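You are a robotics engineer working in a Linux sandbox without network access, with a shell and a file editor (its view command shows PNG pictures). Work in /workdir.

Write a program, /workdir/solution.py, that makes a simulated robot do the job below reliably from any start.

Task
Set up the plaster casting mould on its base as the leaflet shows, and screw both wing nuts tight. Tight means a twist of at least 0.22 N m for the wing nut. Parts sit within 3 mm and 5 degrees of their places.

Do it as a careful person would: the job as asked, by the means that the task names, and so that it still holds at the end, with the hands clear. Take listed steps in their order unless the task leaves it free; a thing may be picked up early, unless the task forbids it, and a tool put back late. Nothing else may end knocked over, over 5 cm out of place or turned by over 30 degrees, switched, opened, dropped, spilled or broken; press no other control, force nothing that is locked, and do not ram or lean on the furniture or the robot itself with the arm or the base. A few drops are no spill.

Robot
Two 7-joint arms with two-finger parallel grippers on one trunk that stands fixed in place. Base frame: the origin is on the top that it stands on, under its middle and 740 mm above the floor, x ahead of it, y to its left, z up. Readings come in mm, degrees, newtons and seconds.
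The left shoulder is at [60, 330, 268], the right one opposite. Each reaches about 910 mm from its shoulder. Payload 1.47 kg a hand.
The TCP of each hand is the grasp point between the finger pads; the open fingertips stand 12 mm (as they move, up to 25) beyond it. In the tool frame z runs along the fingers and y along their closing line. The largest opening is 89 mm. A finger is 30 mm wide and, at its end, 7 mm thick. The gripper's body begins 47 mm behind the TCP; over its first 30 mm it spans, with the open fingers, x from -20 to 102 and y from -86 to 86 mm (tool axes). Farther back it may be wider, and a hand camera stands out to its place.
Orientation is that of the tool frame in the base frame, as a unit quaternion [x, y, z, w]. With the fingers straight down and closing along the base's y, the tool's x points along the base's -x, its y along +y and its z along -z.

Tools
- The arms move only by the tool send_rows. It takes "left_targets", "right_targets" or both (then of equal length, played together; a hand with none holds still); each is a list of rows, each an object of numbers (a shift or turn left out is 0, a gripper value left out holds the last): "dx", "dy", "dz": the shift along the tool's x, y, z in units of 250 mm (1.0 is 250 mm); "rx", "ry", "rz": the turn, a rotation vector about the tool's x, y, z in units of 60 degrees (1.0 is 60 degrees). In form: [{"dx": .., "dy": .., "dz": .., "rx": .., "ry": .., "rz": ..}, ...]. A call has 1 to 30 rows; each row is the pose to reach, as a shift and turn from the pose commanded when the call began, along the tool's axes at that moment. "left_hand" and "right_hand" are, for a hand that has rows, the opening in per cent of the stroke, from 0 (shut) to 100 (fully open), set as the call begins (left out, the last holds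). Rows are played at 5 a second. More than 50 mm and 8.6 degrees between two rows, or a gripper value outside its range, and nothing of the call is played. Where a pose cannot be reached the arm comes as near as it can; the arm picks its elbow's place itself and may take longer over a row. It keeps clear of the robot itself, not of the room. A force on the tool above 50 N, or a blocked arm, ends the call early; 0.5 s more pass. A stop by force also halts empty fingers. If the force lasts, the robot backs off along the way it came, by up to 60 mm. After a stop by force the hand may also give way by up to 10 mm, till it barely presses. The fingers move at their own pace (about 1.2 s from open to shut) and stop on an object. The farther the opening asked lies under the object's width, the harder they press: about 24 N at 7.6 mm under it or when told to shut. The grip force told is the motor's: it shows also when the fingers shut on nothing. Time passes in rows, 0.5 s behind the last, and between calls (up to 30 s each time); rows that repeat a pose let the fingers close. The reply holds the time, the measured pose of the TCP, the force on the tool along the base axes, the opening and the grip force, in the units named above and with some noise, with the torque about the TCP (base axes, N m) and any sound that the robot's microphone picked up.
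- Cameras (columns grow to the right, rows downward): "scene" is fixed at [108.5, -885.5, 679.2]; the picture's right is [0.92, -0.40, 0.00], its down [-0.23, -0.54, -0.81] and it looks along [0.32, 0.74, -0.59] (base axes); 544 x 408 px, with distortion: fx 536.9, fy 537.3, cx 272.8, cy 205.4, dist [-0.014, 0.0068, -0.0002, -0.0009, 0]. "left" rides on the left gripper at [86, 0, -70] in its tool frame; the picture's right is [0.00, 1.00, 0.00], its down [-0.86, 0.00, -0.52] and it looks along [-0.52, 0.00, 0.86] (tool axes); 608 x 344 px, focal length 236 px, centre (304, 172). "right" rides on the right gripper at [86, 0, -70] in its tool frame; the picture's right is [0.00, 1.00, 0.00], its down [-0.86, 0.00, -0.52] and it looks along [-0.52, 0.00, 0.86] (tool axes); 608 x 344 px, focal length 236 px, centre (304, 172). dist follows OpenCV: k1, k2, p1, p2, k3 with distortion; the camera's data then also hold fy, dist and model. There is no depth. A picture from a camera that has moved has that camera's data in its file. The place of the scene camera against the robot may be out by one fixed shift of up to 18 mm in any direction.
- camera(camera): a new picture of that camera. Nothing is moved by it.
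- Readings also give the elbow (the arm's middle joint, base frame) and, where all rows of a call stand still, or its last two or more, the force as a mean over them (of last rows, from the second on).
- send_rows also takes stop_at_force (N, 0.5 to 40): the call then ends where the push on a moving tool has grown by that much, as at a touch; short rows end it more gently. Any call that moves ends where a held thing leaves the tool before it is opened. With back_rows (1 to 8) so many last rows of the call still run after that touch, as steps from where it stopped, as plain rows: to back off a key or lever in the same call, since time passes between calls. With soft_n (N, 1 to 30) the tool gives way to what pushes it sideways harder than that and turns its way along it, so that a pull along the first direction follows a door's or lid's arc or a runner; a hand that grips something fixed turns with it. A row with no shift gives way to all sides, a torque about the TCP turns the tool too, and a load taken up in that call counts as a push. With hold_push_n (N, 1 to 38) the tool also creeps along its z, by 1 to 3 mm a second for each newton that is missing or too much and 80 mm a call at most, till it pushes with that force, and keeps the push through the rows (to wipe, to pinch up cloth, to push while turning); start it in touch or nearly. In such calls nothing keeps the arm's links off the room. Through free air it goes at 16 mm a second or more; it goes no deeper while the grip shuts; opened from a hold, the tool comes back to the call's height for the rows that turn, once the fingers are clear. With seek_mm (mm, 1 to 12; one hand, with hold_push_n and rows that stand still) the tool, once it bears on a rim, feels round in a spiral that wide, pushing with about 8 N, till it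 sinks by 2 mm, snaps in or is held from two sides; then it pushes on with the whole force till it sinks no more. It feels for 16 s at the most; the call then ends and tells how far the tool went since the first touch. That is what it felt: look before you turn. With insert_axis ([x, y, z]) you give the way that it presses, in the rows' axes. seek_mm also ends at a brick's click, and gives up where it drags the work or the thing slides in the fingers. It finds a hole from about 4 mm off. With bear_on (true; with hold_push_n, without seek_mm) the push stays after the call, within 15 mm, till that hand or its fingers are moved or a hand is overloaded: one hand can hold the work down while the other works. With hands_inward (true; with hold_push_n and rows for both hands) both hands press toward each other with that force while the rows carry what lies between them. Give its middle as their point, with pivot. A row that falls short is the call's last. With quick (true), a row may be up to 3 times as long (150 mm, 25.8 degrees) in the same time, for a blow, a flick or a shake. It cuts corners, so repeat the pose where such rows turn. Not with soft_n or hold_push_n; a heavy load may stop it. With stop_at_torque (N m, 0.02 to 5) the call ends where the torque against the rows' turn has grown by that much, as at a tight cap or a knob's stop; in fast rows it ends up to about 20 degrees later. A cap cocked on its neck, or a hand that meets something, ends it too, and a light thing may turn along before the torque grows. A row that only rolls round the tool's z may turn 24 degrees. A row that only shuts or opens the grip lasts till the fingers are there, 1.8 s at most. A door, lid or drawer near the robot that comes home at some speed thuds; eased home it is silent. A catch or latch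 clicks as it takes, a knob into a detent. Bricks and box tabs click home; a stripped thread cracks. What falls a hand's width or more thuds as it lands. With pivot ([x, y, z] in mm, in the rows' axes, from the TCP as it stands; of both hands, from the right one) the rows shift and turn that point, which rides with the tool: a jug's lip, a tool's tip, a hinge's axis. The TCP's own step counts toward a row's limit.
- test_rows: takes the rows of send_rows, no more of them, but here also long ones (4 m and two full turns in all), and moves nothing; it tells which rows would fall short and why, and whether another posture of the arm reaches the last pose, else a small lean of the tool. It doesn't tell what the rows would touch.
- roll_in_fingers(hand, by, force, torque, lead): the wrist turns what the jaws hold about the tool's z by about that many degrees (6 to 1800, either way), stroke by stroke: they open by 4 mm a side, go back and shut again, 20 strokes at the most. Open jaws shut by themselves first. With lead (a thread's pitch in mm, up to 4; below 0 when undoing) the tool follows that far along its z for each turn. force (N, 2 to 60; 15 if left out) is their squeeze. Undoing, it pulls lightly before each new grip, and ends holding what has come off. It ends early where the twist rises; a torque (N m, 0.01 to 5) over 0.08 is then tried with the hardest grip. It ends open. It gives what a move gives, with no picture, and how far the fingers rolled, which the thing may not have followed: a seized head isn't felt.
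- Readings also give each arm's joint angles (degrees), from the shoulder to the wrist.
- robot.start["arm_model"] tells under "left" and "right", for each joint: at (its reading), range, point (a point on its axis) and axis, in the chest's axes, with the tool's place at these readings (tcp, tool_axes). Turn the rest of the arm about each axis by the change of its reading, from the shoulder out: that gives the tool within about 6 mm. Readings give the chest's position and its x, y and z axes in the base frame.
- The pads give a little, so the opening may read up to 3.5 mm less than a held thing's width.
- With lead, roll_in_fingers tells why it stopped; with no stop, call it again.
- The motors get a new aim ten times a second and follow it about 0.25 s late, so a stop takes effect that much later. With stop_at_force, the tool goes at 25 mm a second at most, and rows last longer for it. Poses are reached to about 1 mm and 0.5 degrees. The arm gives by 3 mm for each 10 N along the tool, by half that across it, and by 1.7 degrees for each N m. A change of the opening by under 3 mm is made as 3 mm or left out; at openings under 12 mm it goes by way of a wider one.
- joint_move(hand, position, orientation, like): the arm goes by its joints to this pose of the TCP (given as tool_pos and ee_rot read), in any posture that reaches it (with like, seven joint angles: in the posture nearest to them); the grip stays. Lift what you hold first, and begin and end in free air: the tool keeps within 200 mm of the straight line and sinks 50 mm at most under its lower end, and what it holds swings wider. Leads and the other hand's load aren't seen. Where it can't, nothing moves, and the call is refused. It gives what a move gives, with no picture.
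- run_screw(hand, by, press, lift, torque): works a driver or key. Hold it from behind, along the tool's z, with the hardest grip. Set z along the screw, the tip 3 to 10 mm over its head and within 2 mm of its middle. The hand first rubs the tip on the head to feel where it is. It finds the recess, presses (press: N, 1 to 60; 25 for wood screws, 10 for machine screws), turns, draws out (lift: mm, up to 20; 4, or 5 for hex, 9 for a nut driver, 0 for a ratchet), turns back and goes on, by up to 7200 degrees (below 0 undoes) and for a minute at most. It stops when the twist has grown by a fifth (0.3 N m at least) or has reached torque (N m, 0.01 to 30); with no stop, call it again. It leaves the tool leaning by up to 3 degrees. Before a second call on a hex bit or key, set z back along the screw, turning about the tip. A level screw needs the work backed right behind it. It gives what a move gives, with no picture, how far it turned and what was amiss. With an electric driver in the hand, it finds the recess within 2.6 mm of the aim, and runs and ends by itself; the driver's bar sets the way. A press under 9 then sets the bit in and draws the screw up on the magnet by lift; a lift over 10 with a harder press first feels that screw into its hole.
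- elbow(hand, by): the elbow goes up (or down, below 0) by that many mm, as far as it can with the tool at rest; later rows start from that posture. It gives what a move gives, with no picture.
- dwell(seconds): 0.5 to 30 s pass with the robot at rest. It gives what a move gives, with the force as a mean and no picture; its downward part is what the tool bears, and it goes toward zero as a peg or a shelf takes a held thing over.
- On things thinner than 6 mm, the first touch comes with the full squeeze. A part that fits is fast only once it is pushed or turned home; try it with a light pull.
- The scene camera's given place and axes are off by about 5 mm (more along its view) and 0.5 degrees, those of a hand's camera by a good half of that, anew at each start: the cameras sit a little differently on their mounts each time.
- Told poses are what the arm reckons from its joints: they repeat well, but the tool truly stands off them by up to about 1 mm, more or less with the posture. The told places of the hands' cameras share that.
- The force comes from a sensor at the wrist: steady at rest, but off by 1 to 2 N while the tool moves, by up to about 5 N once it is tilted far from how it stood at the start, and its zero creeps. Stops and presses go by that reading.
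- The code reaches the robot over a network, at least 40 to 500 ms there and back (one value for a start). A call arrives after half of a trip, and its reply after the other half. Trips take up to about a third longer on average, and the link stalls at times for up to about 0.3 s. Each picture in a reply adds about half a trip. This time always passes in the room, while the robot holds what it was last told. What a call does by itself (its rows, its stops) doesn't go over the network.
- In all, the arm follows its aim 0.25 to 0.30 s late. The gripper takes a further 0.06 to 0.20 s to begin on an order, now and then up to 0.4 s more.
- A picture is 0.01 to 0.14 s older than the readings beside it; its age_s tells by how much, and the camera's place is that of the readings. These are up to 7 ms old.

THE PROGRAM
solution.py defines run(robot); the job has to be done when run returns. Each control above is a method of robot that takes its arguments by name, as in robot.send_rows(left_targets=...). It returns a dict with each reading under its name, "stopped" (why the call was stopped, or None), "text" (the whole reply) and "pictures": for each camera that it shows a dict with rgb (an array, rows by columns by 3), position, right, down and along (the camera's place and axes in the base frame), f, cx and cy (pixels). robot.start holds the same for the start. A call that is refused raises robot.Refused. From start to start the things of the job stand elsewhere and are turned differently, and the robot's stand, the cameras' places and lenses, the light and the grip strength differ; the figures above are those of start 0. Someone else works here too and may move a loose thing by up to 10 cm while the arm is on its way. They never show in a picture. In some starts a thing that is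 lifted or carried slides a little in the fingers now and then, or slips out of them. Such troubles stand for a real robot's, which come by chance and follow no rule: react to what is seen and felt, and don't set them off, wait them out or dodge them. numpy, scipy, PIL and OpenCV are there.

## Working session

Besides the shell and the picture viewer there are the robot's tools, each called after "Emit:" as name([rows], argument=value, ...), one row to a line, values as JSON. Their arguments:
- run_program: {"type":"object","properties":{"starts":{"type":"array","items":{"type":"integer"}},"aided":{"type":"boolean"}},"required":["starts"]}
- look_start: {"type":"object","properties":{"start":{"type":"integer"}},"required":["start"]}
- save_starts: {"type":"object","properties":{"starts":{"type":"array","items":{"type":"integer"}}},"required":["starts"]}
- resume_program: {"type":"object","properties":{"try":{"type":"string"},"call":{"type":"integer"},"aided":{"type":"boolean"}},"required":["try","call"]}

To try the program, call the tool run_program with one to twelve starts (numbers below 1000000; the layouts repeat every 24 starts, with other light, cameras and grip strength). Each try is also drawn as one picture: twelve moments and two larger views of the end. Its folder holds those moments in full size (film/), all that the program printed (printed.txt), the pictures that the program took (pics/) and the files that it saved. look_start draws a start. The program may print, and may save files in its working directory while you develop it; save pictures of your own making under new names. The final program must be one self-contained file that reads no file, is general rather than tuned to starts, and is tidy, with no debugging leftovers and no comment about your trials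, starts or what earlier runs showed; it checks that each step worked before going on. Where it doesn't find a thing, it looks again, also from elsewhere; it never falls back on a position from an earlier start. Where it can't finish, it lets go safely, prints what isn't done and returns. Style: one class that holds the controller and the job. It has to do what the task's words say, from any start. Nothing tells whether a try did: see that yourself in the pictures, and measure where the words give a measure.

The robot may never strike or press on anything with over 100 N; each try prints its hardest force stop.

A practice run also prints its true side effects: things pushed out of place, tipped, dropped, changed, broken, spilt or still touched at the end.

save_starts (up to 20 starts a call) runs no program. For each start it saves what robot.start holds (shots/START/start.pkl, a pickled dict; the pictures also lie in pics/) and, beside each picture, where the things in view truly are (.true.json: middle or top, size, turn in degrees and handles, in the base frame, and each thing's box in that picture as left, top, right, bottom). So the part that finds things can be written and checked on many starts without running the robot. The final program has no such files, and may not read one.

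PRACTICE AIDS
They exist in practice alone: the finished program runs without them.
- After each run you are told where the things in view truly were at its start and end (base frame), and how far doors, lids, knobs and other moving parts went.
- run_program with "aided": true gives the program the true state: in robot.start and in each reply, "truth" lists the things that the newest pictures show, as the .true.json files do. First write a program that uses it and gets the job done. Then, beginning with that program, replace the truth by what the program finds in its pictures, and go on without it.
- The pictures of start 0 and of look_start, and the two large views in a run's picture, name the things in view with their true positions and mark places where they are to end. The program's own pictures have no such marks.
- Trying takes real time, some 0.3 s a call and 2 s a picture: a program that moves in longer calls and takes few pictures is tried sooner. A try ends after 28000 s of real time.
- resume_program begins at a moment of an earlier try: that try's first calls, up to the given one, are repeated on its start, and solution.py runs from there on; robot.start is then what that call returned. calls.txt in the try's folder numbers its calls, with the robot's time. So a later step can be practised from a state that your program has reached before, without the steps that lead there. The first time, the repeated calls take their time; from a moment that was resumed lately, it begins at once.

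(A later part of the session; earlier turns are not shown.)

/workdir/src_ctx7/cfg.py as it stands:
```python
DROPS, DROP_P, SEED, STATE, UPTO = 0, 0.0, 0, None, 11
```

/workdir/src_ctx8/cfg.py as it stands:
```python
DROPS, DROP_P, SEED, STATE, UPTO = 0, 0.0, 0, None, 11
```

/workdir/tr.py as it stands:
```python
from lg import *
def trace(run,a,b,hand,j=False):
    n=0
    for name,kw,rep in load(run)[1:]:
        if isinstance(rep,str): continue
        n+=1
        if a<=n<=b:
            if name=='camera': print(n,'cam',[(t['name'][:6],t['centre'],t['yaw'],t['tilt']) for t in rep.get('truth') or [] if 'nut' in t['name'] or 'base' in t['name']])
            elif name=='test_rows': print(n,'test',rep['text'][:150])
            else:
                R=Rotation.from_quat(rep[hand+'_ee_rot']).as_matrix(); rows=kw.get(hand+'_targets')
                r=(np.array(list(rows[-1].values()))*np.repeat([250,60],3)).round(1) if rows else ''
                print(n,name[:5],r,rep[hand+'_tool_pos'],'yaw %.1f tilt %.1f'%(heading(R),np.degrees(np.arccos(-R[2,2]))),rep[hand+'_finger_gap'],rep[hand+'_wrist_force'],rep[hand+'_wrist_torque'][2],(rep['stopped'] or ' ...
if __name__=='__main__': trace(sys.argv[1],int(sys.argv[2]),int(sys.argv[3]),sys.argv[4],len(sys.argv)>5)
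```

```bash
cd /workdir && grep -v stroke runs/039_start110/log.txt | cut -c1-200 | sed 's/np.float64//g; s/  */ /g' | head -60
```

```text
TAKE wing nut right grip [ 0. 21. 21. -35. -35. -85.] gap 43 cost 27.2 #1
TAKE wing nut right grip [ 0. 22. 10. 30. 110. 110.] gap 41 cost 17.6 #4
#8 follow [ 79.6 -244. 8. 96.4] 0.01 wing nut [0.83 0.83 0.44]
 #9 t=855.2 send_rows ["right hand out of reach, approached as far as the arm can: row 6 (row 6: the arm would meet the robot's body; short by 19.0 mm and 0.0 degrees)"]
Setback: something is in the hand's way
TAKE wing nut right grip [ 0. 21. 27. -35. -35. -85.] gap 58 cost 31.6 #11
TAKE wing nut right grip [ 0. 22. 10. 30. 110. 110.] gap 41 cost 19.1 #14
#18 follow [ 79.8 -244.3 8. 97. ] 0.01 wing nut [0.81 0.77 0.44]
 #19 t=884.8 send_rows ["right hand out of reach, approached as far as the arm can: row 6 (row 6: the arm would meet the robot's body; short by 20.0 mm and 0.0 degrees)"]
Setback: something is in the hand's way
TAKE wing nut right grip [ 0. 22. 10. 30. 110. 110.] gap 41 cost 20.3 #21
TAKE wing nut right grip [ 6. 22. 10. 30. 110. 110.] gap 41 cost 23.0 #23
#26 follow [ 79.9 -243.1 8. 95.5] -0.00 wing nut [0.81 0.81 0.45]
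#28 follow [ 79.9 -243.9 8. 97.1] 0.00 wing nut [0.69 0.69 0.47]
 #32 t=916.8 send_rows ["right hand out of reach, approached as far as the arm can: row 1 (row 1: the arm would meet the robot's body; short by 4.0 mm and 0.0 degrees)"]
#36 held [ 1.5 1.2 -0. -0. -0. 0.5]
#38 held [-0.3 -0.1 0. -0. 0. -0.4]
TAKE wing nut right grip [ -0. 17. 16. -69. 69. 69.] gap 58 cost 4.8 #42
#46 follow [374.7 29.2 8. 57.1] 0.31 wing nut [0.77 0.77 0.54]
#48 follow [374.4 29.2 8.1 56.5] 0.18 wing nut [0.75 0.65 0.49]
#55 held [ 0.6 -0.3 -0.1 0. 0. -1.1]
#57 held [ 0. -0.1 -0. -0. 0. -0.9]
 #59 t=987.2 send_rows ['stopped in row 19 (right hand): the held thing left the tool; the commanded pose is now the measured one']
#59 LOSE wing nut [284.2 42.4 3.3 -90. ]
Setback: the wing nut slipped out of the fingers
#74 FIND wing nut [ 304.5 -150.9 84. 66.1] tilt62 0.48 [0.47 0.4 ]
 #83 t=1057.4 send_rows ['heard: thud']
#88 FIND wing nut [ 299.3 -141. 78.1 27.6] tilt0 0.36 [0.36 0.35]
#100 FIND base [ 293.9 -254.4 0.1 87.6] tilt0 0.80 [0.8 0.46]
#100 FIND wing nut [ 172.4 -191.8 -0.7 -160. ] tilt1 0.97 [0.96 0.96]
#100 INSPECT [0.78 0.88 0.81 0.76 0.8 0.83 0.84]
TAKE wing nut right grip [ 0. -5. 36. 36. 36. -85.] gap 49 cost 20.1 #100
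#104 follow [ 172.4 -191.1 -0.7 -160.2] 0.00 wing nut [0.71 0.71 0.57]
#106 follow [ 173.1 -190.9 -0.7 -160.1] 0.05 wing nut [0.79 0.79 0.45]
#113 held [ 0.8 -0.4 -0. -0. 0. -1. ]
#115 held [-0. 0. -0. 0. -0. -0.]
TAKE wing nut right grip [-0. 0. 27. 0. -0. 0.] gap 38 cost 5.5 #119
#123 follow [ 330.1 44.6 0. -179.7] -0.00 wing nut [0.74 0.74 0.53]
#125 follow [330. 44.6 0. 179.9] 0.00 wing nut [0.76 0.76 0.4 ]
#132 held [-0.2 0.3 -0. 0. 0. -0.9]
#132 follow [ 293.5 -254.3 0.1 87.6] -0.01 base [0.77 0.77 0.33]
#134 held [ 0. 0.1 -0. -0. -0. 0.5]
#134 follow [ 293.3 -254.3 0.1 87.6] 0.00 base [0.73 0.73 0.28]
#136 peck short 8.6 [0.4, 0.4, -0.7]
#137 seek short 8.3 [0.3, -3.5, 5.5]
 #138 t=1214.4 send_rows ['the right tool went since the first touch: [-0.3, -1.5, -7.8]', 'stopped in row 4 (right hand): it sank and bears again, or is held from two sides; the commanded pose is n
#138 seek short 0.5 [0.8, 0.4, -0.2]
#203 twist [-0.1 -0.04 0.01 -0.07]
#208 twist [ 0.05 -0.01 0.04 0.07]
#213 twist [0.13 0.1 0.07 0.14]
#218 twist [0.3 0.15 0.15 0.21]
#223 twist [0.25 0.17 0.24 0.08]
#228 twist [0.36 0.3 0.24 0.18]
#233 twist [0.39 0.3 0.24 0.29]
#236 follow [ 294.5 -252.8 0.1 87.4] 0.13 base [0.79 0.79 0.5 ]
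#250 FIND base [ 294.2 -253.1 0. 87.5] tilt0 0.81 [0.81 0.29]
#250 INSPECT [0.79 0.87 0.73 0.73 0.74 0.8 0.82]
The mould is set up and both wing nuts are tight.
```

```bash
cd /workdir && export OMP_NUM_THREADS=1 OPENBLAS_NUM_THREADS=1; timeout 100 python tr.py 039_start110 48 92 right | cut -c1-210
```

```text
48 cam [('mould ', [294.0, -255.0, 44.0], -92.0, 0), ('wing n', [382.0, 23.0, 8.0], 56.0, 90), ('wing n', [289.0, -367.0, 82.0], 39.0, 0)]
49 send_ [-0.   0.2 -0.   0.  -0.7  0.4] [388.1, 20.7, 61.0] yaw -33.2 tilt 0.4 57.5 [0.2, 0.8, -1.0] -0.02  
50 send_ [ 0.4  0.  36.5 -0.  -0.  -0. ] [388.1, 20.3, 24.6] yaw -33.2 tilt 0.4 57.5 [0.1, 0.8, -1.1] -0.01  
51 send_ [0. 0. 0. 0. 0. 0.] [388.3, 19.9, 24.8] yaw -33.2 tilt 0.8 35.1 [0.0, 1.0, -0.6] -0.02  
52 send_ [  -2.1   -0.  -185.5   -0.     0.     0. ] [387.5, 19.6, 209.3] yaw -33.2 tilt 0.8 35.1 [0.1, 0.5, -1.5] -0.02  
53 joint  [290.4, 41.8, 209.7] yaw -179.9 tilt 60.3 35.1 [0.4, 1.0, -1.1] 0.11  
54 test every row is in reach
55 cam [('mould ', [294.0, -255.0, 44.0], -92.0, 0), ('wing n', [278.0, 42.0, 196.0], -74.0, 29), ('wing n', [289.0, -367.0, 82.0], 39.0, 0)]
56 send_ [-107.4    0.3   61.7   -0.    -0.     1.1] [290.7, 42.3, 86.1] yaw 177.8 tilt 60.1 35.1 [0.2, 0.9, -1.2] 0.11  
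57 cam [('mould ', [294.0, -255.0, 44.0], -92.0, 0), ('wing n', [279.0, 42.0, 72.0], -74.0, 29), ('wing n', [289.0, -367.0, 82.0], 39.0, 0)]
58 send_ [-30.4   0.7  17.6   0.   -0.    0.9] [290.5, 42.5, 51.4] yaw 176.0 tilt 59.6 35.1 [0.4, 1.0, -1.3] 0.12  
59 send_ [-25.1   0.9  14.5   0.    0.   -0. ] [290.7, 42.8, 25.4] yaw 176.0 tilt 59.7 3.6 [0.0, 1.1, 0.1] 0.12 stopped in row 19 (right hand): the held 
60 send_ [159.7  -5.6 -92.3  -0.   -0.   -0. ] [289.4, 42.7, 209.7] yaw 176.0 tilt 59.7 3.6 [0.1, 1.0, -1.3] 0.12  
61 joint  [284.3, -720.7, 329.8] yaw -60.1 tilt 0.0 3.6 [0.6, 0.7, -0.9] -0.04  
62 joint  [284.8, -720.3, 329.6] yaw -60.0 tilt 0.1 3.6 [0.6, 0.7, -1.1] -0.03  
63 send_  [284.8, -720.1, 329.7] yaw -60.0 tilt 0.1 3.6 [0.6, 0.9, -1.0] -0.04  
64 cam [('mould ', [294.0, -255.0, 44.0], -92.0, 0), ('wing n', [273.0, -700.0, 340.0], 120.0, 53), ('wing n', [289.0, -367.0, 82.0], 39.0, 0)]
65 joint  [284.7, -720.1, 329.7] yaw -60.0 tilt 0.1 3.6 [0.6, 0.8, -1.0] -0.04  
66 cam [('mould ', [294.0, -255.0, 44.0], -92.0, 0), ('wing n', [273.0, -700.0, 340.0], 120.0, 53), ('wing n', [289.0, -367.0, 82.0], 39.0, 0)]
67 joint  [284.8, -720.1, 329.7] yaw -60.0 tilt 0.1 3.6 [0.6, 0.8, -1.2] -0.03  
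68 cam [('mould ', [294.0, -255.0, 44.0], -92.0, 0), ('wing n', [273.0, -700.0, 340.0], 120.0, 53), ('wing n', [289.0, -367.0, 82.0], 39.0, 0)]
69 joint  [284.8, -720.0, 329.7] yaw -60.0 tilt 0.1 3.6 [0.4, 1.1, -1.1] -0.03  
70 cam [('mould ', [294.0, -255.0, 44.0], -92.0, 0), ('wing n', [273.0, -700.0, 340.0], 120.0, 53), ('wing n', [289.0, -367.0, 82.0], 39.0, 0)]
71 joint  [284.8, -720.0, 329.7] yaw -60.0 tilt nan 3.6 [0.7, 0.9, -1.0] -0.03  
72 cam [('mould ', [294.0, -255.0, 44.0], -92.0, 0), ('wing n', [273.0, -700.0, 340.0], 120.0, 53), ('wing n', [289.0, -367.0, 82.0], 39.0, 0)]
73 joint  [284.7, -720.1, 329.7] yaw -60.0 tilt 0.1 3.6 [0.5, 1.0, -1.3] -0.04  
74 cam [('mould ', [294.0, -255.0, 44.0], -92.0, 0), ('wing n', [273.0, -700.0, 340.0], 120.0, 53), ('wing n', [289.0, -367.0, 82.0], 39.0, 0)]
75 joint  [284.8, -720.1, 329.7] yaw -60.0 tilt 0.1 3.6 [0.3, 1.0, -1.3] -0.03  
76 cam [('mould ', [294.0, -255.0, 44.0], -92.0, 0), ('wing n', [273.0, -700.0, 340.0], 120.0, 53), ('wing n', [289.0, -367.0, 82.0], 39.0, 0)]
77 joint  [284.7, -720.1, 329.7] yaw -60.0 tilt nan 3.6 [0.4, 0.7, -1.0] -0.04  
78 cam [('mould ', [294.0, -255.0, 44.0], -92.0, 0), ('wing n', [273.0, -700.0, 340.0], 120.0, 53), ('wing n', [289.0, -367.0, 82.0], 39.0, 0)]
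79 joint  [284.7, -720.1, 329.7] yaw -60.0 tilt 0.1 3.6 [0.5, 0.8, -1.0] -0.04  
80 cam [('mould ', [294.0, -255.0, 44.0], -92.0, 0), ('wing n', [273.0, -700.0, 340.0], 120.0, 53), ('wing n', [289.0, -367.0, 82.0], 39.0, 0)]
81 joint  [284.8, -720.1, 329.7] yaw -60.0 tilt 0.1 3.6 [0.3, 0.9, -1.0] -0.04  
82 joint  [209.1, -182.0, 304.0] yaw -30.0 tilt 19.9 3.6 [0.6, 1.0, -0.9] -0.08  
83 send_ [0. 0. 0. 0. 0. 0.] [210.0, -182.5, 304.4] yaw -30.0 tilt 19.9 88.8 [0.6, 0.9, -0.9] -0.08  
84 cam [('mould ', [294.0, -255.0, 44.0], -92.0, 0), ('wing n', [173.0, -192.0, 10.0], 20.0, 0), ('wing n', [289.0, -367.0, 82.0], 39.0, 0)]
85 joint  [405.1, -249.7, 304.5] yaw 0.2 tilt 20.1 88.8 [0.3, 1.2, -0.9] -0.08  
86 cam [('mould ', [294.0, -255.0, 44.0], -92.0, 0), ('wing n', [173.0, -192.0, 10.0], 20.0, 0), ('wing n', [289.0, -367.0, 82.0], 39.0, 0)]
87 joint  [317.9, -407.4, 304.9] yaw -70.4 tilt 20.1 88.8 [0.5, 1.0, -1.0] -0.06  
88 cam [('mould ', [294.0, -255.0, 44.0], -92.0, 0), ('wing n', [173.0, -192.0, 10.0], 20.0, 0), ('wing n', [289.0, -367.0, 82.0], 39.0, 0)]
89 joint  [258.3, -140.8, 224.2] yaw 0.4 tilt 20.2 88.8 [0.5, 0.6, -1.1] -0.04  
90 cam [('mould ', [294.0, -255.0, 44.0], -92.0, 0), ('wing n', [173.0, -192.0, 10.0], 20.0, 0), ('wing n', [289.0, -367.0, 82.0], 39.0, 0)]
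91 joint  [265.6, -199.8, 217.8] yaw -120.1 tilt 10.3 88.8 [0.5, 1.0, -1.1] -0.02  
92 cam [('mould ', [294.0, -255.0, 44.0], -92.0, 0), ('wing n', [173.0, -192.0, 10.0], 20.0, 0), ('wing n', [289.0, -367.0, 82.0], 39.0, 0)]/workdir/tr.py:13: RuntimeWarning: invalid value encountered in arccos
  print(n,name[:5],r,rep[hand+'_tool_pos'],'yaw %.1f tilt %.1f'%(heading(R),np.degrees(np.arccos(-R[2,2]))),rep[hand+'_finger_gap'],rep[hand+'_wrist_force'],rep[hand+'_wrist_torque'][2],(rep['stopped'] or '')[:40],np.round(rep[hand+'_joint angles']) if j else '')
```

```bash
cd /workdir; wc -l src/*.py; cat src/cfg.py; cat build.py; cat /tmp/ed.py
```

```text
    63 src/arm.py
     1 src/cfg.py
    28 src/dev.py
   958 src/job.py
    84 src/main.py
     8 src/main_survey.py
   657 src/vis.py
    24 src/x_nut.py
    26 src/x_reach.py
    11 src/x_ways.py
  1860 total
DROPS, DROP_P, FAULT_P, SEED, STATE, UPTO = 0, 0.0, 0.0, 0, '034_start110_375', 11
import sys
parts=['vis','arm','job']+sys.argv[1:]
open('solution.py','w').write(''.join(open(f'src/{p}.py').read() for p in parts))
import re
def sub(path, a, b, n=1):
    s=open(path).read()
    assert s.count(a)>=1, ('missing', a[:70])
    assert n==0 or s.count(a)==n, ('count', s.count(a), a[:70])
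    open(path,'w').write(s.replace(a,b))
V,J='/workdir/src/vis.py','/workdir/src/job.py'
```

```bash
cd /workdir; cat src/arm.py
```

```text
# ---------------------------------------------------------------- the arms

HANDS = ("left", "right")
DOWN = turn(Y, 180)
POSTURE_SEEDS = ((0, 0, 70), (40, 0, 70), (-40, 0, 70), (0, 100, 40), (0, -100, 40))


def make_arm(start, hand):
    model = start["arm_model"][hand]
    chest, tool = shift(*start["chest position"]), shift(*model["tcp"])
    chest[:3, :3], tool[:3, :3] = np.transpose(start["chest axes"]), np.transpose(model["tool_axes"])
    return Record(points=carry(chest, model["point"]), axes=unit(np.array(model["axis"]) @ chest[:3, :3].T),
                  at=np.array(model["at"]), limits=np.array(model["range"]), tool=chest @ tool)


def chain(arm, angles):
    """For each row of joint angles: a point on each joint's axis, the axes, and the tool's pose."""
    pose, points, axes = np.tile(np.eye(4), (len(angles), 1, 1)), [], []
    for point, axis, change in zip(arm.points, arm.axes, (angles - arm.at).T):
        points.append(pose[:, :3, :3] @ point + pose[:, :3, 3])
        axes.append(pose[:, :3, :3] @ axis)
        pose[:, :3, :3] = pose[:, :3, :3] @ Rotation.from_rotvec(np.outer(np.radians(change), axis)).as_matrix()
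        pose[:, :3, 3] = points[-1] - pose[:, :3, :3] @ point
    return np.stack(points, 1), np.stack(axes, 1), pose @ arm.tool


def solve_joints(arm, tools, angles):
    """Joint angles for the tool poses, with the third joint kept as it is, and how strained each posture is."""
    for _ in range(22):
        points, axes, reached = chain(arm, angles)
        twist = Rotation.from_matrix(tools[:, :3, :3] @ reached[:, :3, :3].transpose(0, 2, 1)).as_rotvec()
        miss = np.c_[(tools - reached)[:, :3, 3] / 300, twist]
        slopes = np.concatenate([np.cross(axes, reached[:, None, :3, 3] - points) / 300, axes], 2)
        slopes[:, 2] = 0
        step = (slopes @ np.linalg.solve(slopes.transpose(0, 2, 1) @ slopes + 0.002 * np.eye(6), miss[..., None]))[..., 0]
        angles = angles + np.degrees(step) * 0.5 / np.maximum(abs(step).max(1, keepdims=True), 0.5)
    angles = wrap(angles + [0, 0, 0, -90, 0, 0, 0]) + [0, 0, 0, 90, 0, 0, 0]
    spare = np.c_[arm.limits[:, 1] - angles, angles - arm.limits[:, 0], (angles[:, 3] - 44) / 2, abs(angles[:, 5]) - 8]
    spare[:, 3] += 5 - abs(angles[:, 2]) / 10  # the arm folds this much further by swinging its elbow aside
    strain = (np.clip(1 - spare / 14, 0, None) ** 2).sum(1) * 5 + abs(angles[:, 2]) / 20 + abs(angles[:, 4]) / 200
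    strain += angles[:, 5] < 0
    return angles, np.where((length(miss) < 0.01) & (spare.min(1) > 0.5), strain, np.inf)


def postures(arm, *stages):
    """The easiest posture for each list of tool poses, of which each stage is reached from the one before."""
    stages = [np.repeat(tools, len(POSTURE_SEEDS), 0) for tools in stages]
    wrists = stages[0][:, :3, 3] - 220 * stages[0][:, :3, 2] - arm.points[0]
    angles = np.tile([0.0, 0, 0, 110, 0, 0, 0], (len(wrists), 1))
    angles[:, [2, 4, 5]] = np.tile(POSTURE_SEEDS, (len(wrists) // len(POSTURE_SEEDS), 1))
    angles[:, 0] = np.degrees(np.arctan2(wrists[:, 1], wrists[:, 0])) * np.sign(arm.axes[0, 2]) - 0.7 * angles[:, 2]
    _, axes, reached = chain(arm, angles)
    sine = (np.cross(reached[:, :3, 1], stages[0][:, :3, 1]) * axes[:, 6]).sum(1)
    angles[:, 6] = np.degrees(np.arctan2(sine, (reached[:, :3, 1] * stages[0][:, :3, 1]).sum(1)))
    total = 0.0
    for number, tools in enumerate(stages):
        solved, strain = solve_joints(arm, tools, angles)
        total = total + strain + np.where((number > 0) & (abs(solved - angles).max(1) > 60), np.inf, 0)
        angles = solved
    best = total.reshape(-1, len(POSTURE_SEEDS)).argmin(1) + np.arange(0, len(total), len(POSTURE_SEEDS))
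    return angles[best], total[best]
```

```bash
cd /workdir; sed -n 1,330p src/job.py
```

```text
# ---------------------------------------------------------------- how each kind of part is gripped and where it goes

def grips_across(width, tips, offsets, tilts=(0, 20, -20, 35, -35), frame=np.eye(4), cost=0.0):
    """Grips from above that close along the frame's y, with the fingertips down to that height in it.

    A hand that leans far has its camera on the upper side."""
    return [Record(pose=frame @ shift(x, 0, tips + 16 * abs(np.sin(np.radians(tilt)))) @ turn(Y, tilt) @ turn(Z, flip)
                   @ DOWN @ shift(z=-fingertip(width)), width=width, cost=cost + abs(x) / 8 + abs(tilt) / 5,
                   name=(*frame[:3, 3].round(), width, x, tilt, flip))
            for x in offsets for tilt in tilts for flip in (0, 180) if tilt * (90 - flip) >= -30 * 90]


def odd_grips(kind, pose):
    """Grips for a part however it lies: across each of its holds that is not too steep, from above or aslant.

    Each comes with a spare that keeps a little higher or, on a nut, reaches less far beyond it."""
    grips, spare = [], (0, 6, 7) if kind.shape is NUT else (3.5, 12, 7)
    for spot, axis, width, depth in kind.holds:
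        closing, frame = pose[:3, :3] @ axis, shift(*carry(pose, spot))
        if abs(closing[2]) < 0.75:
            up = unit(Z - closing[2] * closing)
            frame[:3, :3] = np.c_[np.cross(closing, up), closing, up]
            for (higher, beyond, cost), tilt in product([(0, 12, 0), spare], range(-60, 61, 15)):
                tips = higher - min(depth, frame[2, 3] - 0.3)
                grips += grips_across(width, tips, [-np.clip(tilt / 2, -beyond, beyond)], [tilt], inverse(pose) @ frame, cost)
    return grips


def pecks(reach_x, reach_y, step):
    """Offsets in the base's axes at which to try a seat, the likeliest first."""
    offsets = grid(span(reach_x, step), span(reach_y, step))
    sizes = length(offsets / np.add((reach_x, reach_y), 0.01))
    return offsets[np.argsort(sizes)][:(sizes < 1.02).sum()]


def make_kind(name, shape, colour, sure, stage, count=1, **more):
    """sure: the least match that counts as seeing it; stage: its step in the leaflet;
    holds: place, closing line, width and depth of its odd grips; bored: whether it goes over a stud;
    wide: how far outward it keeps on the way down; and as heights above its seat: hover, where it is looked at,
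    entry, where it can first touch, and slack, where it may be let go."""
    usual = dict(rests=[np.eye(4)], top_colour=colour, turns=(0, 180), hover=32.0, slack=2.0, wide=0.0, bored=False)
    return Record(name=name, shape=shape, colour=colour, sure=sure, stage=stage, count=count, **{**usual, **more})


def board(height, places):
    return dict(rests=[shift(z=RACK_FLOOR)], top_colour="varnish", holds=[
        ((side * x, 0, height / 2), *hold) for x in places for side in (1, -1) for hold in ((Z, height, 4), (Y, 9, -4))])


NUT_LYING, NUT_LEANING = shift(z=8) @ turn(X, 90), shift(z=4) @ turn(X, 30)
SILICONE = dict(grips=grips_across(47, 2, [0, 25, -25]) + grips_across(47, 8, [0, 25, -25], cost=2.0), entry=7.0, slack=5.1,
                holds=[((x, 0, 9.5), *hold) for x in (0, 45, -45) for hold in ((Y, 47, 7), (Z, 18, -6))], pecks=pecks(5.4, 3.6, 1.8))
BORED = dict(bored=True, pecks=pecks(2.5, 2.5, 2.5))

FOOT = make_kind("base", BASE, "wood", 0.66, 1)
PINK = make_kind("pink mould", MOULD, "pink", 0.72, 2, **SILICONE)
BLUE = make_kind("blue mould", MOULD, "blue", 0.72, 2, **SILICONE)
LONG = make_kind("long board", LONG_BOARD, "brown", 0.6, 3, 3, grips=grips_across(9, 29, [0, 25, -25, 45, -45], (0, 20, -20)),
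                 hover=36.0, entry=24.0, wide=2.5, pecks=pecks(0, 3.2, 0.8), **board(49, (15, 48, 80)))
END = make_kind("end board", END_BOARD, "brown", 0.6, 4, 2, grips=grips_across(9, 24, [0, 29, -29], (0, 20, -20)),
                hover=76.0, entry=44.0, slack=8.0, wide=1.0, pecks=pecks(0, 6.6, 2.2), **board(44, (20, 42, 68)))
BLOCK = make_kind("clamp", CLAMP, "yellow", 0.6, 5, 2, grips=grips_across(24, 34, [6]), hover=82.0, entry=70.0, turns=(0,),
                  holds=[((6, 0, 44), Y, 24, 10), ((0, 0, 12), Y, 24, 10), ((16, 0, 49), X, 60, 10), ((0, 0, 12), X, 28, 10)], **BORED)
WING_NUT = make_kind("wing nut", NUT, "steel", 0.66, 6, 2, grips=grips_across(16, 2, [0], [0]), entry=10.0, slack=4.0,
                     turns=range(0, 360, 30), rests=[NUT_LYING, np.eye(4)],
                     holds=[((0, 0, 16), X, 36, 8), ((0, 0, 10), Z, 19, 8)], **BORED)
KINDS = (PINK, BLUE, LONG, END, BLOCK, WING_NUT)

THREAD_TOP, PITCH, SWEEP, PAST_WINGS, WING_LAG = 78.0, 1.0, 200, 46, 21
TIGHT_ONCE, TIGHT_THRICE = 0.35, 0.27  # N m, well above the 0.22 asked for because the readings are noisy
WIGGLE = np.array([(3.5 * np.sin(angle), np.sin(2 * angle), 0) for angle in [*np.linspace(0, 2 * np.pi, 17)[1:], 0, 0]])
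WORK_AREA = ((-20, -680), (620, 400))
TRAVEL_HEIGHT = 210.0
PARKING = {"left": shift(300, 400, 330) @ turn(Z, 180) @ DOWN, "right": shift(285, -720, 330) @ turn(Z, 120) @ DOWN}
SURVEY = {"left": ((440, 140, 180), (200, 170, 90), (280, -80, 220)),
          "right": ((240, -200, 150), (440, -250, 180), (330, -440, 110))}
MOST_SETBACKS = 20


def raised(pose, height=TRAVEL_HEIGHT):
    return shift(z=height - pose[2, 3]) @ pose


def around(pose, reach):
    return np.clip([pose[:2, 3] - reach, pose[:2, 3] + reach], *WORK_AREA)


def apart(shape, one, other):
    """How far the shape's corners move between the two poses."""
    return length(carry(one, shape.corners) - carry(other, shape.corners)).max()


def variants(kind, pose):
    return [pose @ turn(Z, degrees) for degrees in kind.turns]


def nearest_variant(kind, pose, other):
    return min([pose @ turn(Z, yaw) for yaw in kind.turns if yaw % 180 == 0], key=partial(apart, kind.shape, other))


def off_bench(tool, gap):
    return carry(tool, hand_shape(gap).corners)[:, 2].min() > -2 and tool[2, 2] < 0.2


def grip_holds(grip, gap):
    """Whether the fingers stand as they would on the part; across a nut they may sink in between the wings."""
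    return (grip.width - 5 if grip.width > 20 else grip.width / 2) < gap < grip.width + 4.5


def rows_for(hand, steps):
    return {hand + "_targets": [dict(zip(("dx", "dy", "dz", "rx", "ry", "rz"), (step / np.repeat([250, 60], 3)).tolist()))
                                for step in steps]}


def other_than(hand):
    return HANDS[hand == "left"]


class MouldSetter:
    """A setback in any step raises RuntimeError; the work then goes on from what the cameras show."""

    def __init__(self, robot):
        self.robot = robot
        self.reading = robot.start
        self.arms = {hand: make_arm(robot.start, hand) for hand in HANDS}
        self.body = {hand: [(POLE, np.eye(4))] + [(OWN_COLUMN if side == hand else OTHER_ARM, shift(*arm.points[0, :2]))
                                                  for side, arm in self.arms.items()] for hand in HANDS}
        self.aim = {hand: self.tool(hand) for hand in HANDS}
        self.camera = {hand: inverse(self.tool(hand)) @ told_pose(robot.start["pictures"][hand]) for hand in HANDS}
        self.misfit = {hand: np.eye(4) for hand in HANDS}
        self.bench = {}
        self.parked = set()
        self.base = Record(kind=FOOT, pose=None, seat=None, lost=None)
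        self.parts = [Record(kind=kind, pose=None, seat=None, lost=None) for kind in KINDS for _ in range(kind.count)]
        self.steps = []
        self.fixtures = []
        self.overview = []
        self.load = None
        self.tried = Counter()

    # ------------------------------------------------------------ moving

    def tool(self, hand):
        pose = shift(*self.reading[hand + "_tool_pos"])
        pose[:3, :3] = Rotation.from_quat(self.reading[hand + "_ee_rot"]).as_matrix()
        return pose

    def gap(self, hand):
        return self.reading[hand + "_finger_gap"]

    def play(self, hand, steps, gap=None, **options):
        """Plays nudges from the present aim as rows; tells whether the hand got to the last."""
        steps = np.array(steps, float)
        if gap is not None:
            options[hand + "_hand"] = float(np.clip(100 * gap / FULL_GAP, 0, 100))
        start = self.aim[hand]
        self.reading = self.robot.send_rows(**rows_for(hand, steps), **options)
        self.parked.discard(hand)
        way = steps[-1:]
        if self.reading["stopped"]:
            way = np.linspace(np.vstack([0 * steps[0], steps[:-1]]), steps, 100).reshape(-1, 6)
        got = inverse(start) @ self.tool(hand)
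        twists = Rotation.from_rotvec(way[:, 3:], degrees=True).inv() * Rotation.from_matrix(got[:3, :3])
        misses = np.hypot(length(way[:, :3] - got[:3, 3]), 2 * np.degrees(twists.magnitude()))
        followed = misses.min() < 4 and "hold_push_n" not in options
        self.aim[hand] = start @ nudge(way[misses.argmin()]) if followed else self.tool(hand)
        self.check_load()
        return not self.reading["stopped"] and misses.min() < 4

    def move(self, hand, goal, pace=30.0, **options):
        """Goes straight to the goal, by pace mm a row."""
        way = step_of(inverse(self.aim[hand]) @ goal)
        count = int(np.clip(np.ceil(max(length(way[:3]) / pace, length(way[3:]) / 8)), 1, 30))
        return self.play(hand, np.linspace(way / count, way, count), **options)

    def feel(self, hand, goal, pace=30.0, force=6.0):
        """Goes to the goal or to the first touch; tells how far above the goal the hand ends."""
        self.move(hand, goal, pace, stop_at_force=force)
        return self.tool(hand)[2, 3] - goal[2, 3]

    def approach(self, hand, goal):
        if self.feel(hand, goal) > 3 or length(self.tool(hand)[:3, 3] - goal[:3, 3]) > 4:
            raise RuntimeError("something is in the hand's way")

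    def set_gap(self, hand, gap):
        if abs(self.gap(hand) - gap) > 1.5:
            self.play(hand, [np.zeros(6)], gap=gap)

    def overhead(self, hand, tool):
        """The pose at travel height above the tool pose, moved outward where that would be close to the arm's shoulder."""
        outward = (tool[:3, 3] - self.arms[hand].points[0]) * (1, 1, 0)
        return shift(*unit(outward) * max(160 - length(outward), 0)) @ raised(tool)

    def rise(self, hand):
        aim, goal = self.aim[hand], self.overhead(hand, self.aim[hand])
        if aim[2, 3] < 120 and length((goal - aim)[:2, 3]) > 5:
            self.move(hand, raised(aim, min(aim[2, 3] + 60, 150)))
        if aim[2, 3] < TRAVEL_HEIGHT - 10:
            self.move(hand, goal)

    def reaches(self, hand, goal, anyhow=False):
        """Whether the arm can go straight to the goal or, with anyhow, reach it in some posture."""
        text = self.robot.test_rows(**rows_for(hand, [step_of(inverse(self.aim[hand]) @ goal)]))["text"]
        return "fall short" not in text or anyhow and "another posture" in text

    def swing(self, hand, goal, angles, halve=True):
        """Goes by the joints to the goal, through the free air above all things; in two halves if need be."""
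        self.rise(hand)
        try:
            self.reading = self.robot.joint_move(
                hand=hand, position=goal[:3, 3].tolist(), like=angles.tolist(),
                orientation=Rotation.from_matrix(goal[:3, :3]).as_quat().tolist())
        except self.robot.Refused:
            middle = (angles + self.reading[hand + "_joint angles"]) / 2
            halfway = raised(chain(self.arms[hand], middle[None])[2][0], TRAVEL_HEIGHT + 50)
            return (halve and self.reaches(hand, goal, True) and self.swing(hand, halfway, middle, False)
                    and self.swing(hand, goal, angles, False))
        self.parked.discard(hand)
        self.aim[hand] = self.tool(hand) if self.reading["stopped"] else goal
        self.check_load()
        return not self.reading["stopped"]

    def park(self, hand):
        if hand not in self.parked and self.swing(hand, PARKING[hand], postures(self.arms[hand], PARKING[hand][None])[0][0]):
            self.parked.add(hand)

    def travel(self, hand, goal, angles):
        self.park(other_than(hand))
        arrived = self.swing(hand, goal, angles)
        self.tried[hand] += 0.3 * (not arrived)
        return arrived

    # ------------------------------------------------------------ looking

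    def picture(self, hand):
        picture = self.robot.camera(camera=hand)["pictures"][hand]
        if hand not in self.bench:
            self.bench[hand] = bench_colour([picture, self.robot.start["pictures"][hand]])
        view = make_view(picture, self.bench[hand], self.camera[hand], self.misfit[hand], self.gap(hand))
        view.hand = hand
        return view

    def look_at(self, hand, point, yaw, distance, lean=20.0, changes=(0, 20, -20, 40, -40, 70, -70, 110, -110, 180)):
        """A picture of the point, taken with the hand turned as nearly to the yaw as the arm allows."""
        sight = carry(self.camera[hand] @ turn(X, 8), distance * Z)
        tools = np.array([shift(*point) @ turn(Z, yaw + change) @ DOWN @ turn(Y, lean) @ shift(*-sight) for change in changes])
        angles, strain = postures(self.arms[hand], tools)
        for best in np.argsort(strain + np.abs(changes) / 10):
            room = min(clearance(hand_shape(FULL_GAP), tools[best], self.fixtures, 60) - 50,
                       clearance(hand_shape(FULL_GAP), tools[best], self.body[hand]))
            if np.isfinite(strain[best]) and room > 0 and self.travel(hand, tools[best], angles[best]):
                self.set_gap(hand, FULL_GAP)
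                return [self.picture(hand)]
        return []

    def look_around(self, point, turned=0):
        """Pictures of the point from above and from as many sides as can be reached; a base nearby is located anew."""
        hand, point = HANDS[int(point[1] < 0)], (*point[:2], 20)
        views = self.look_at(hand, point, 180 + turned, 300)
        for yaw in range(turned + 60, turned + 420, 72):
            views += self.look_at(hand, point, yaw, 300, -10, (0, 15, -15, 30, -30))
        if views and self.near_base(point):
            found, score = self.find(self.base, views, around(self.base.pose, 150))
            if score > FOOT.sure:
                self.update(self.base, nearest_variant(FOOT, found, self.base.pose))
        return views

    def near_base(self, point):
        return self.base.pose is not None and length(point[:2] - self.base.pose[:2, 3]) < 200

    def survey(self, turned=0):
        return [view for hand in HANDS for x, y, yaw in SURVEY[hand] for view in self.look_at(hand, (x, y, 0), yaw + turned, 400)]

    def obstacles(self, without=None):
        """The shapes and poses of all that is known to stand on the bench."""
        things = [thing for thing in [self.base, *self.parts] if thing.pose is not None]
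        found = [(thing.kind.shape, thing.pose) for thing in things if thing is not without]
        return found + [(STUDS, thing.pose) for thing in things if thing is self.base] + self.fixtures

    def can_lie(self, part, pose):
        """Whether the part could lie there: on the bench or on something, and not inside anything."""
        kind, others = part.kind, [other for other in self.obstacles(part) if not (part.kind.bored and other[0] is STUDS)]
        sunk = [(shape, shift(z=GROOVE_FLOOR - BASE_TOP) @ place if shape is BASE else place) for shape, place in others]
        lowest = carry(pose, kind.shape.corners)[:, 2].min()
        borne = lowest < 8 or clearance(kind.shape, pose, [other for other in self.obstacles(part) if other[0] is not LEAFLET]) < 3
        return part is self.base or lowest > -4 and borne and clearance(kind.shape, pose, [*sunk, (POLE, np.eye(4))], 0, "core") > -1.5

    def fallen_poses(self, part, views, area, others):
        """Poses, tilted any way, that the part may have come to lie in."""
        kind = part.kind
        alike = [(other.kind.shape, other.pose) for other in self.parts if other.kind.colour == kind.colour and other.pose is not None]
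        seats = [pose for _, other, seat in self.undone() if other is kind for pose in variants(kind, self.base.pose @ seat)]
        seeds = sorted(seats, key=lambda pose: -judge(views, kind, [pose], others, 3)[0])[:2]
        seeds += [part.lost] if part.lost is not None and self.can_lie(part, part.lost) else []
        seeds += hunt(views, kind, area, others, alike)
        return seeds[:2] + [locate_fallen(views, kind, pose, others) for pose in seeds]

    def find(self, part, views, area, fallen=False):
        """The pose in the area that the views bear out best for the part, and how well they do."""
        kind, others = part.kind, [*self.obstacles(part), (POLE, np.eye(4))]
        rests = kind.rests if part.pose is None else [part.pose]
        guesses = [pose for rest in rests for pose in propose(views, kind, rest, area, 2 + 3 * kind.count)]
        guesses = [pose for pose in guesses if self.can_lie(part, pose)]
        guesses = sorted(guesses, key=lambda pose: -judge(views, kind, [pose], others)[0])[:3]
        if part is self.base:
            guesses += [locate_roughly(views, kind, pose, others) for pose in (part.pose, part.lost) if pose is not None]
        poses = [locate_resting(views, kind, pose, others) for pose in [part.pose, *guesses] if pose is not None]
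        if fallen:
            poses = [pose for pose in poses + self.fallen_poses(part, views, area, others) if self.can_lie(part, pose)]
        scores = np.array([judge(views, kind, [pose], others)[0] for pose in poses])
        if fallen and kind is WING_NUT and part.lost is not None:
            # A nut is hard to tell from other small dark things, but those were there before.
            scores += [min(0.32 - judge(self.overview, kind, [pose], others)[0], 0.21)
                       * (length((pose - part.lost)[:3, 3]) > 30) for pose in poses]
        self.note("find", part, poses, scores)
        if part.pose is not None:
            scores[0] = max(scores[0] + 0.06, min(scores[0] + 0.22, kind.sure + 0.01))
        return (poses[scores.argmax()], scores.max()) if poses else (None, 0.0)

    def update(self, part, pose):
        part.pose, part.lost = pose, None
        for other in self.parts:
            if other.seat is not None:
                other.pose = self.base.pose @ other.seat

    def lose(self, part, pose=None):
        part.pose, part.seat, part.lost = None, None, part.pose if pose is None else pose
```

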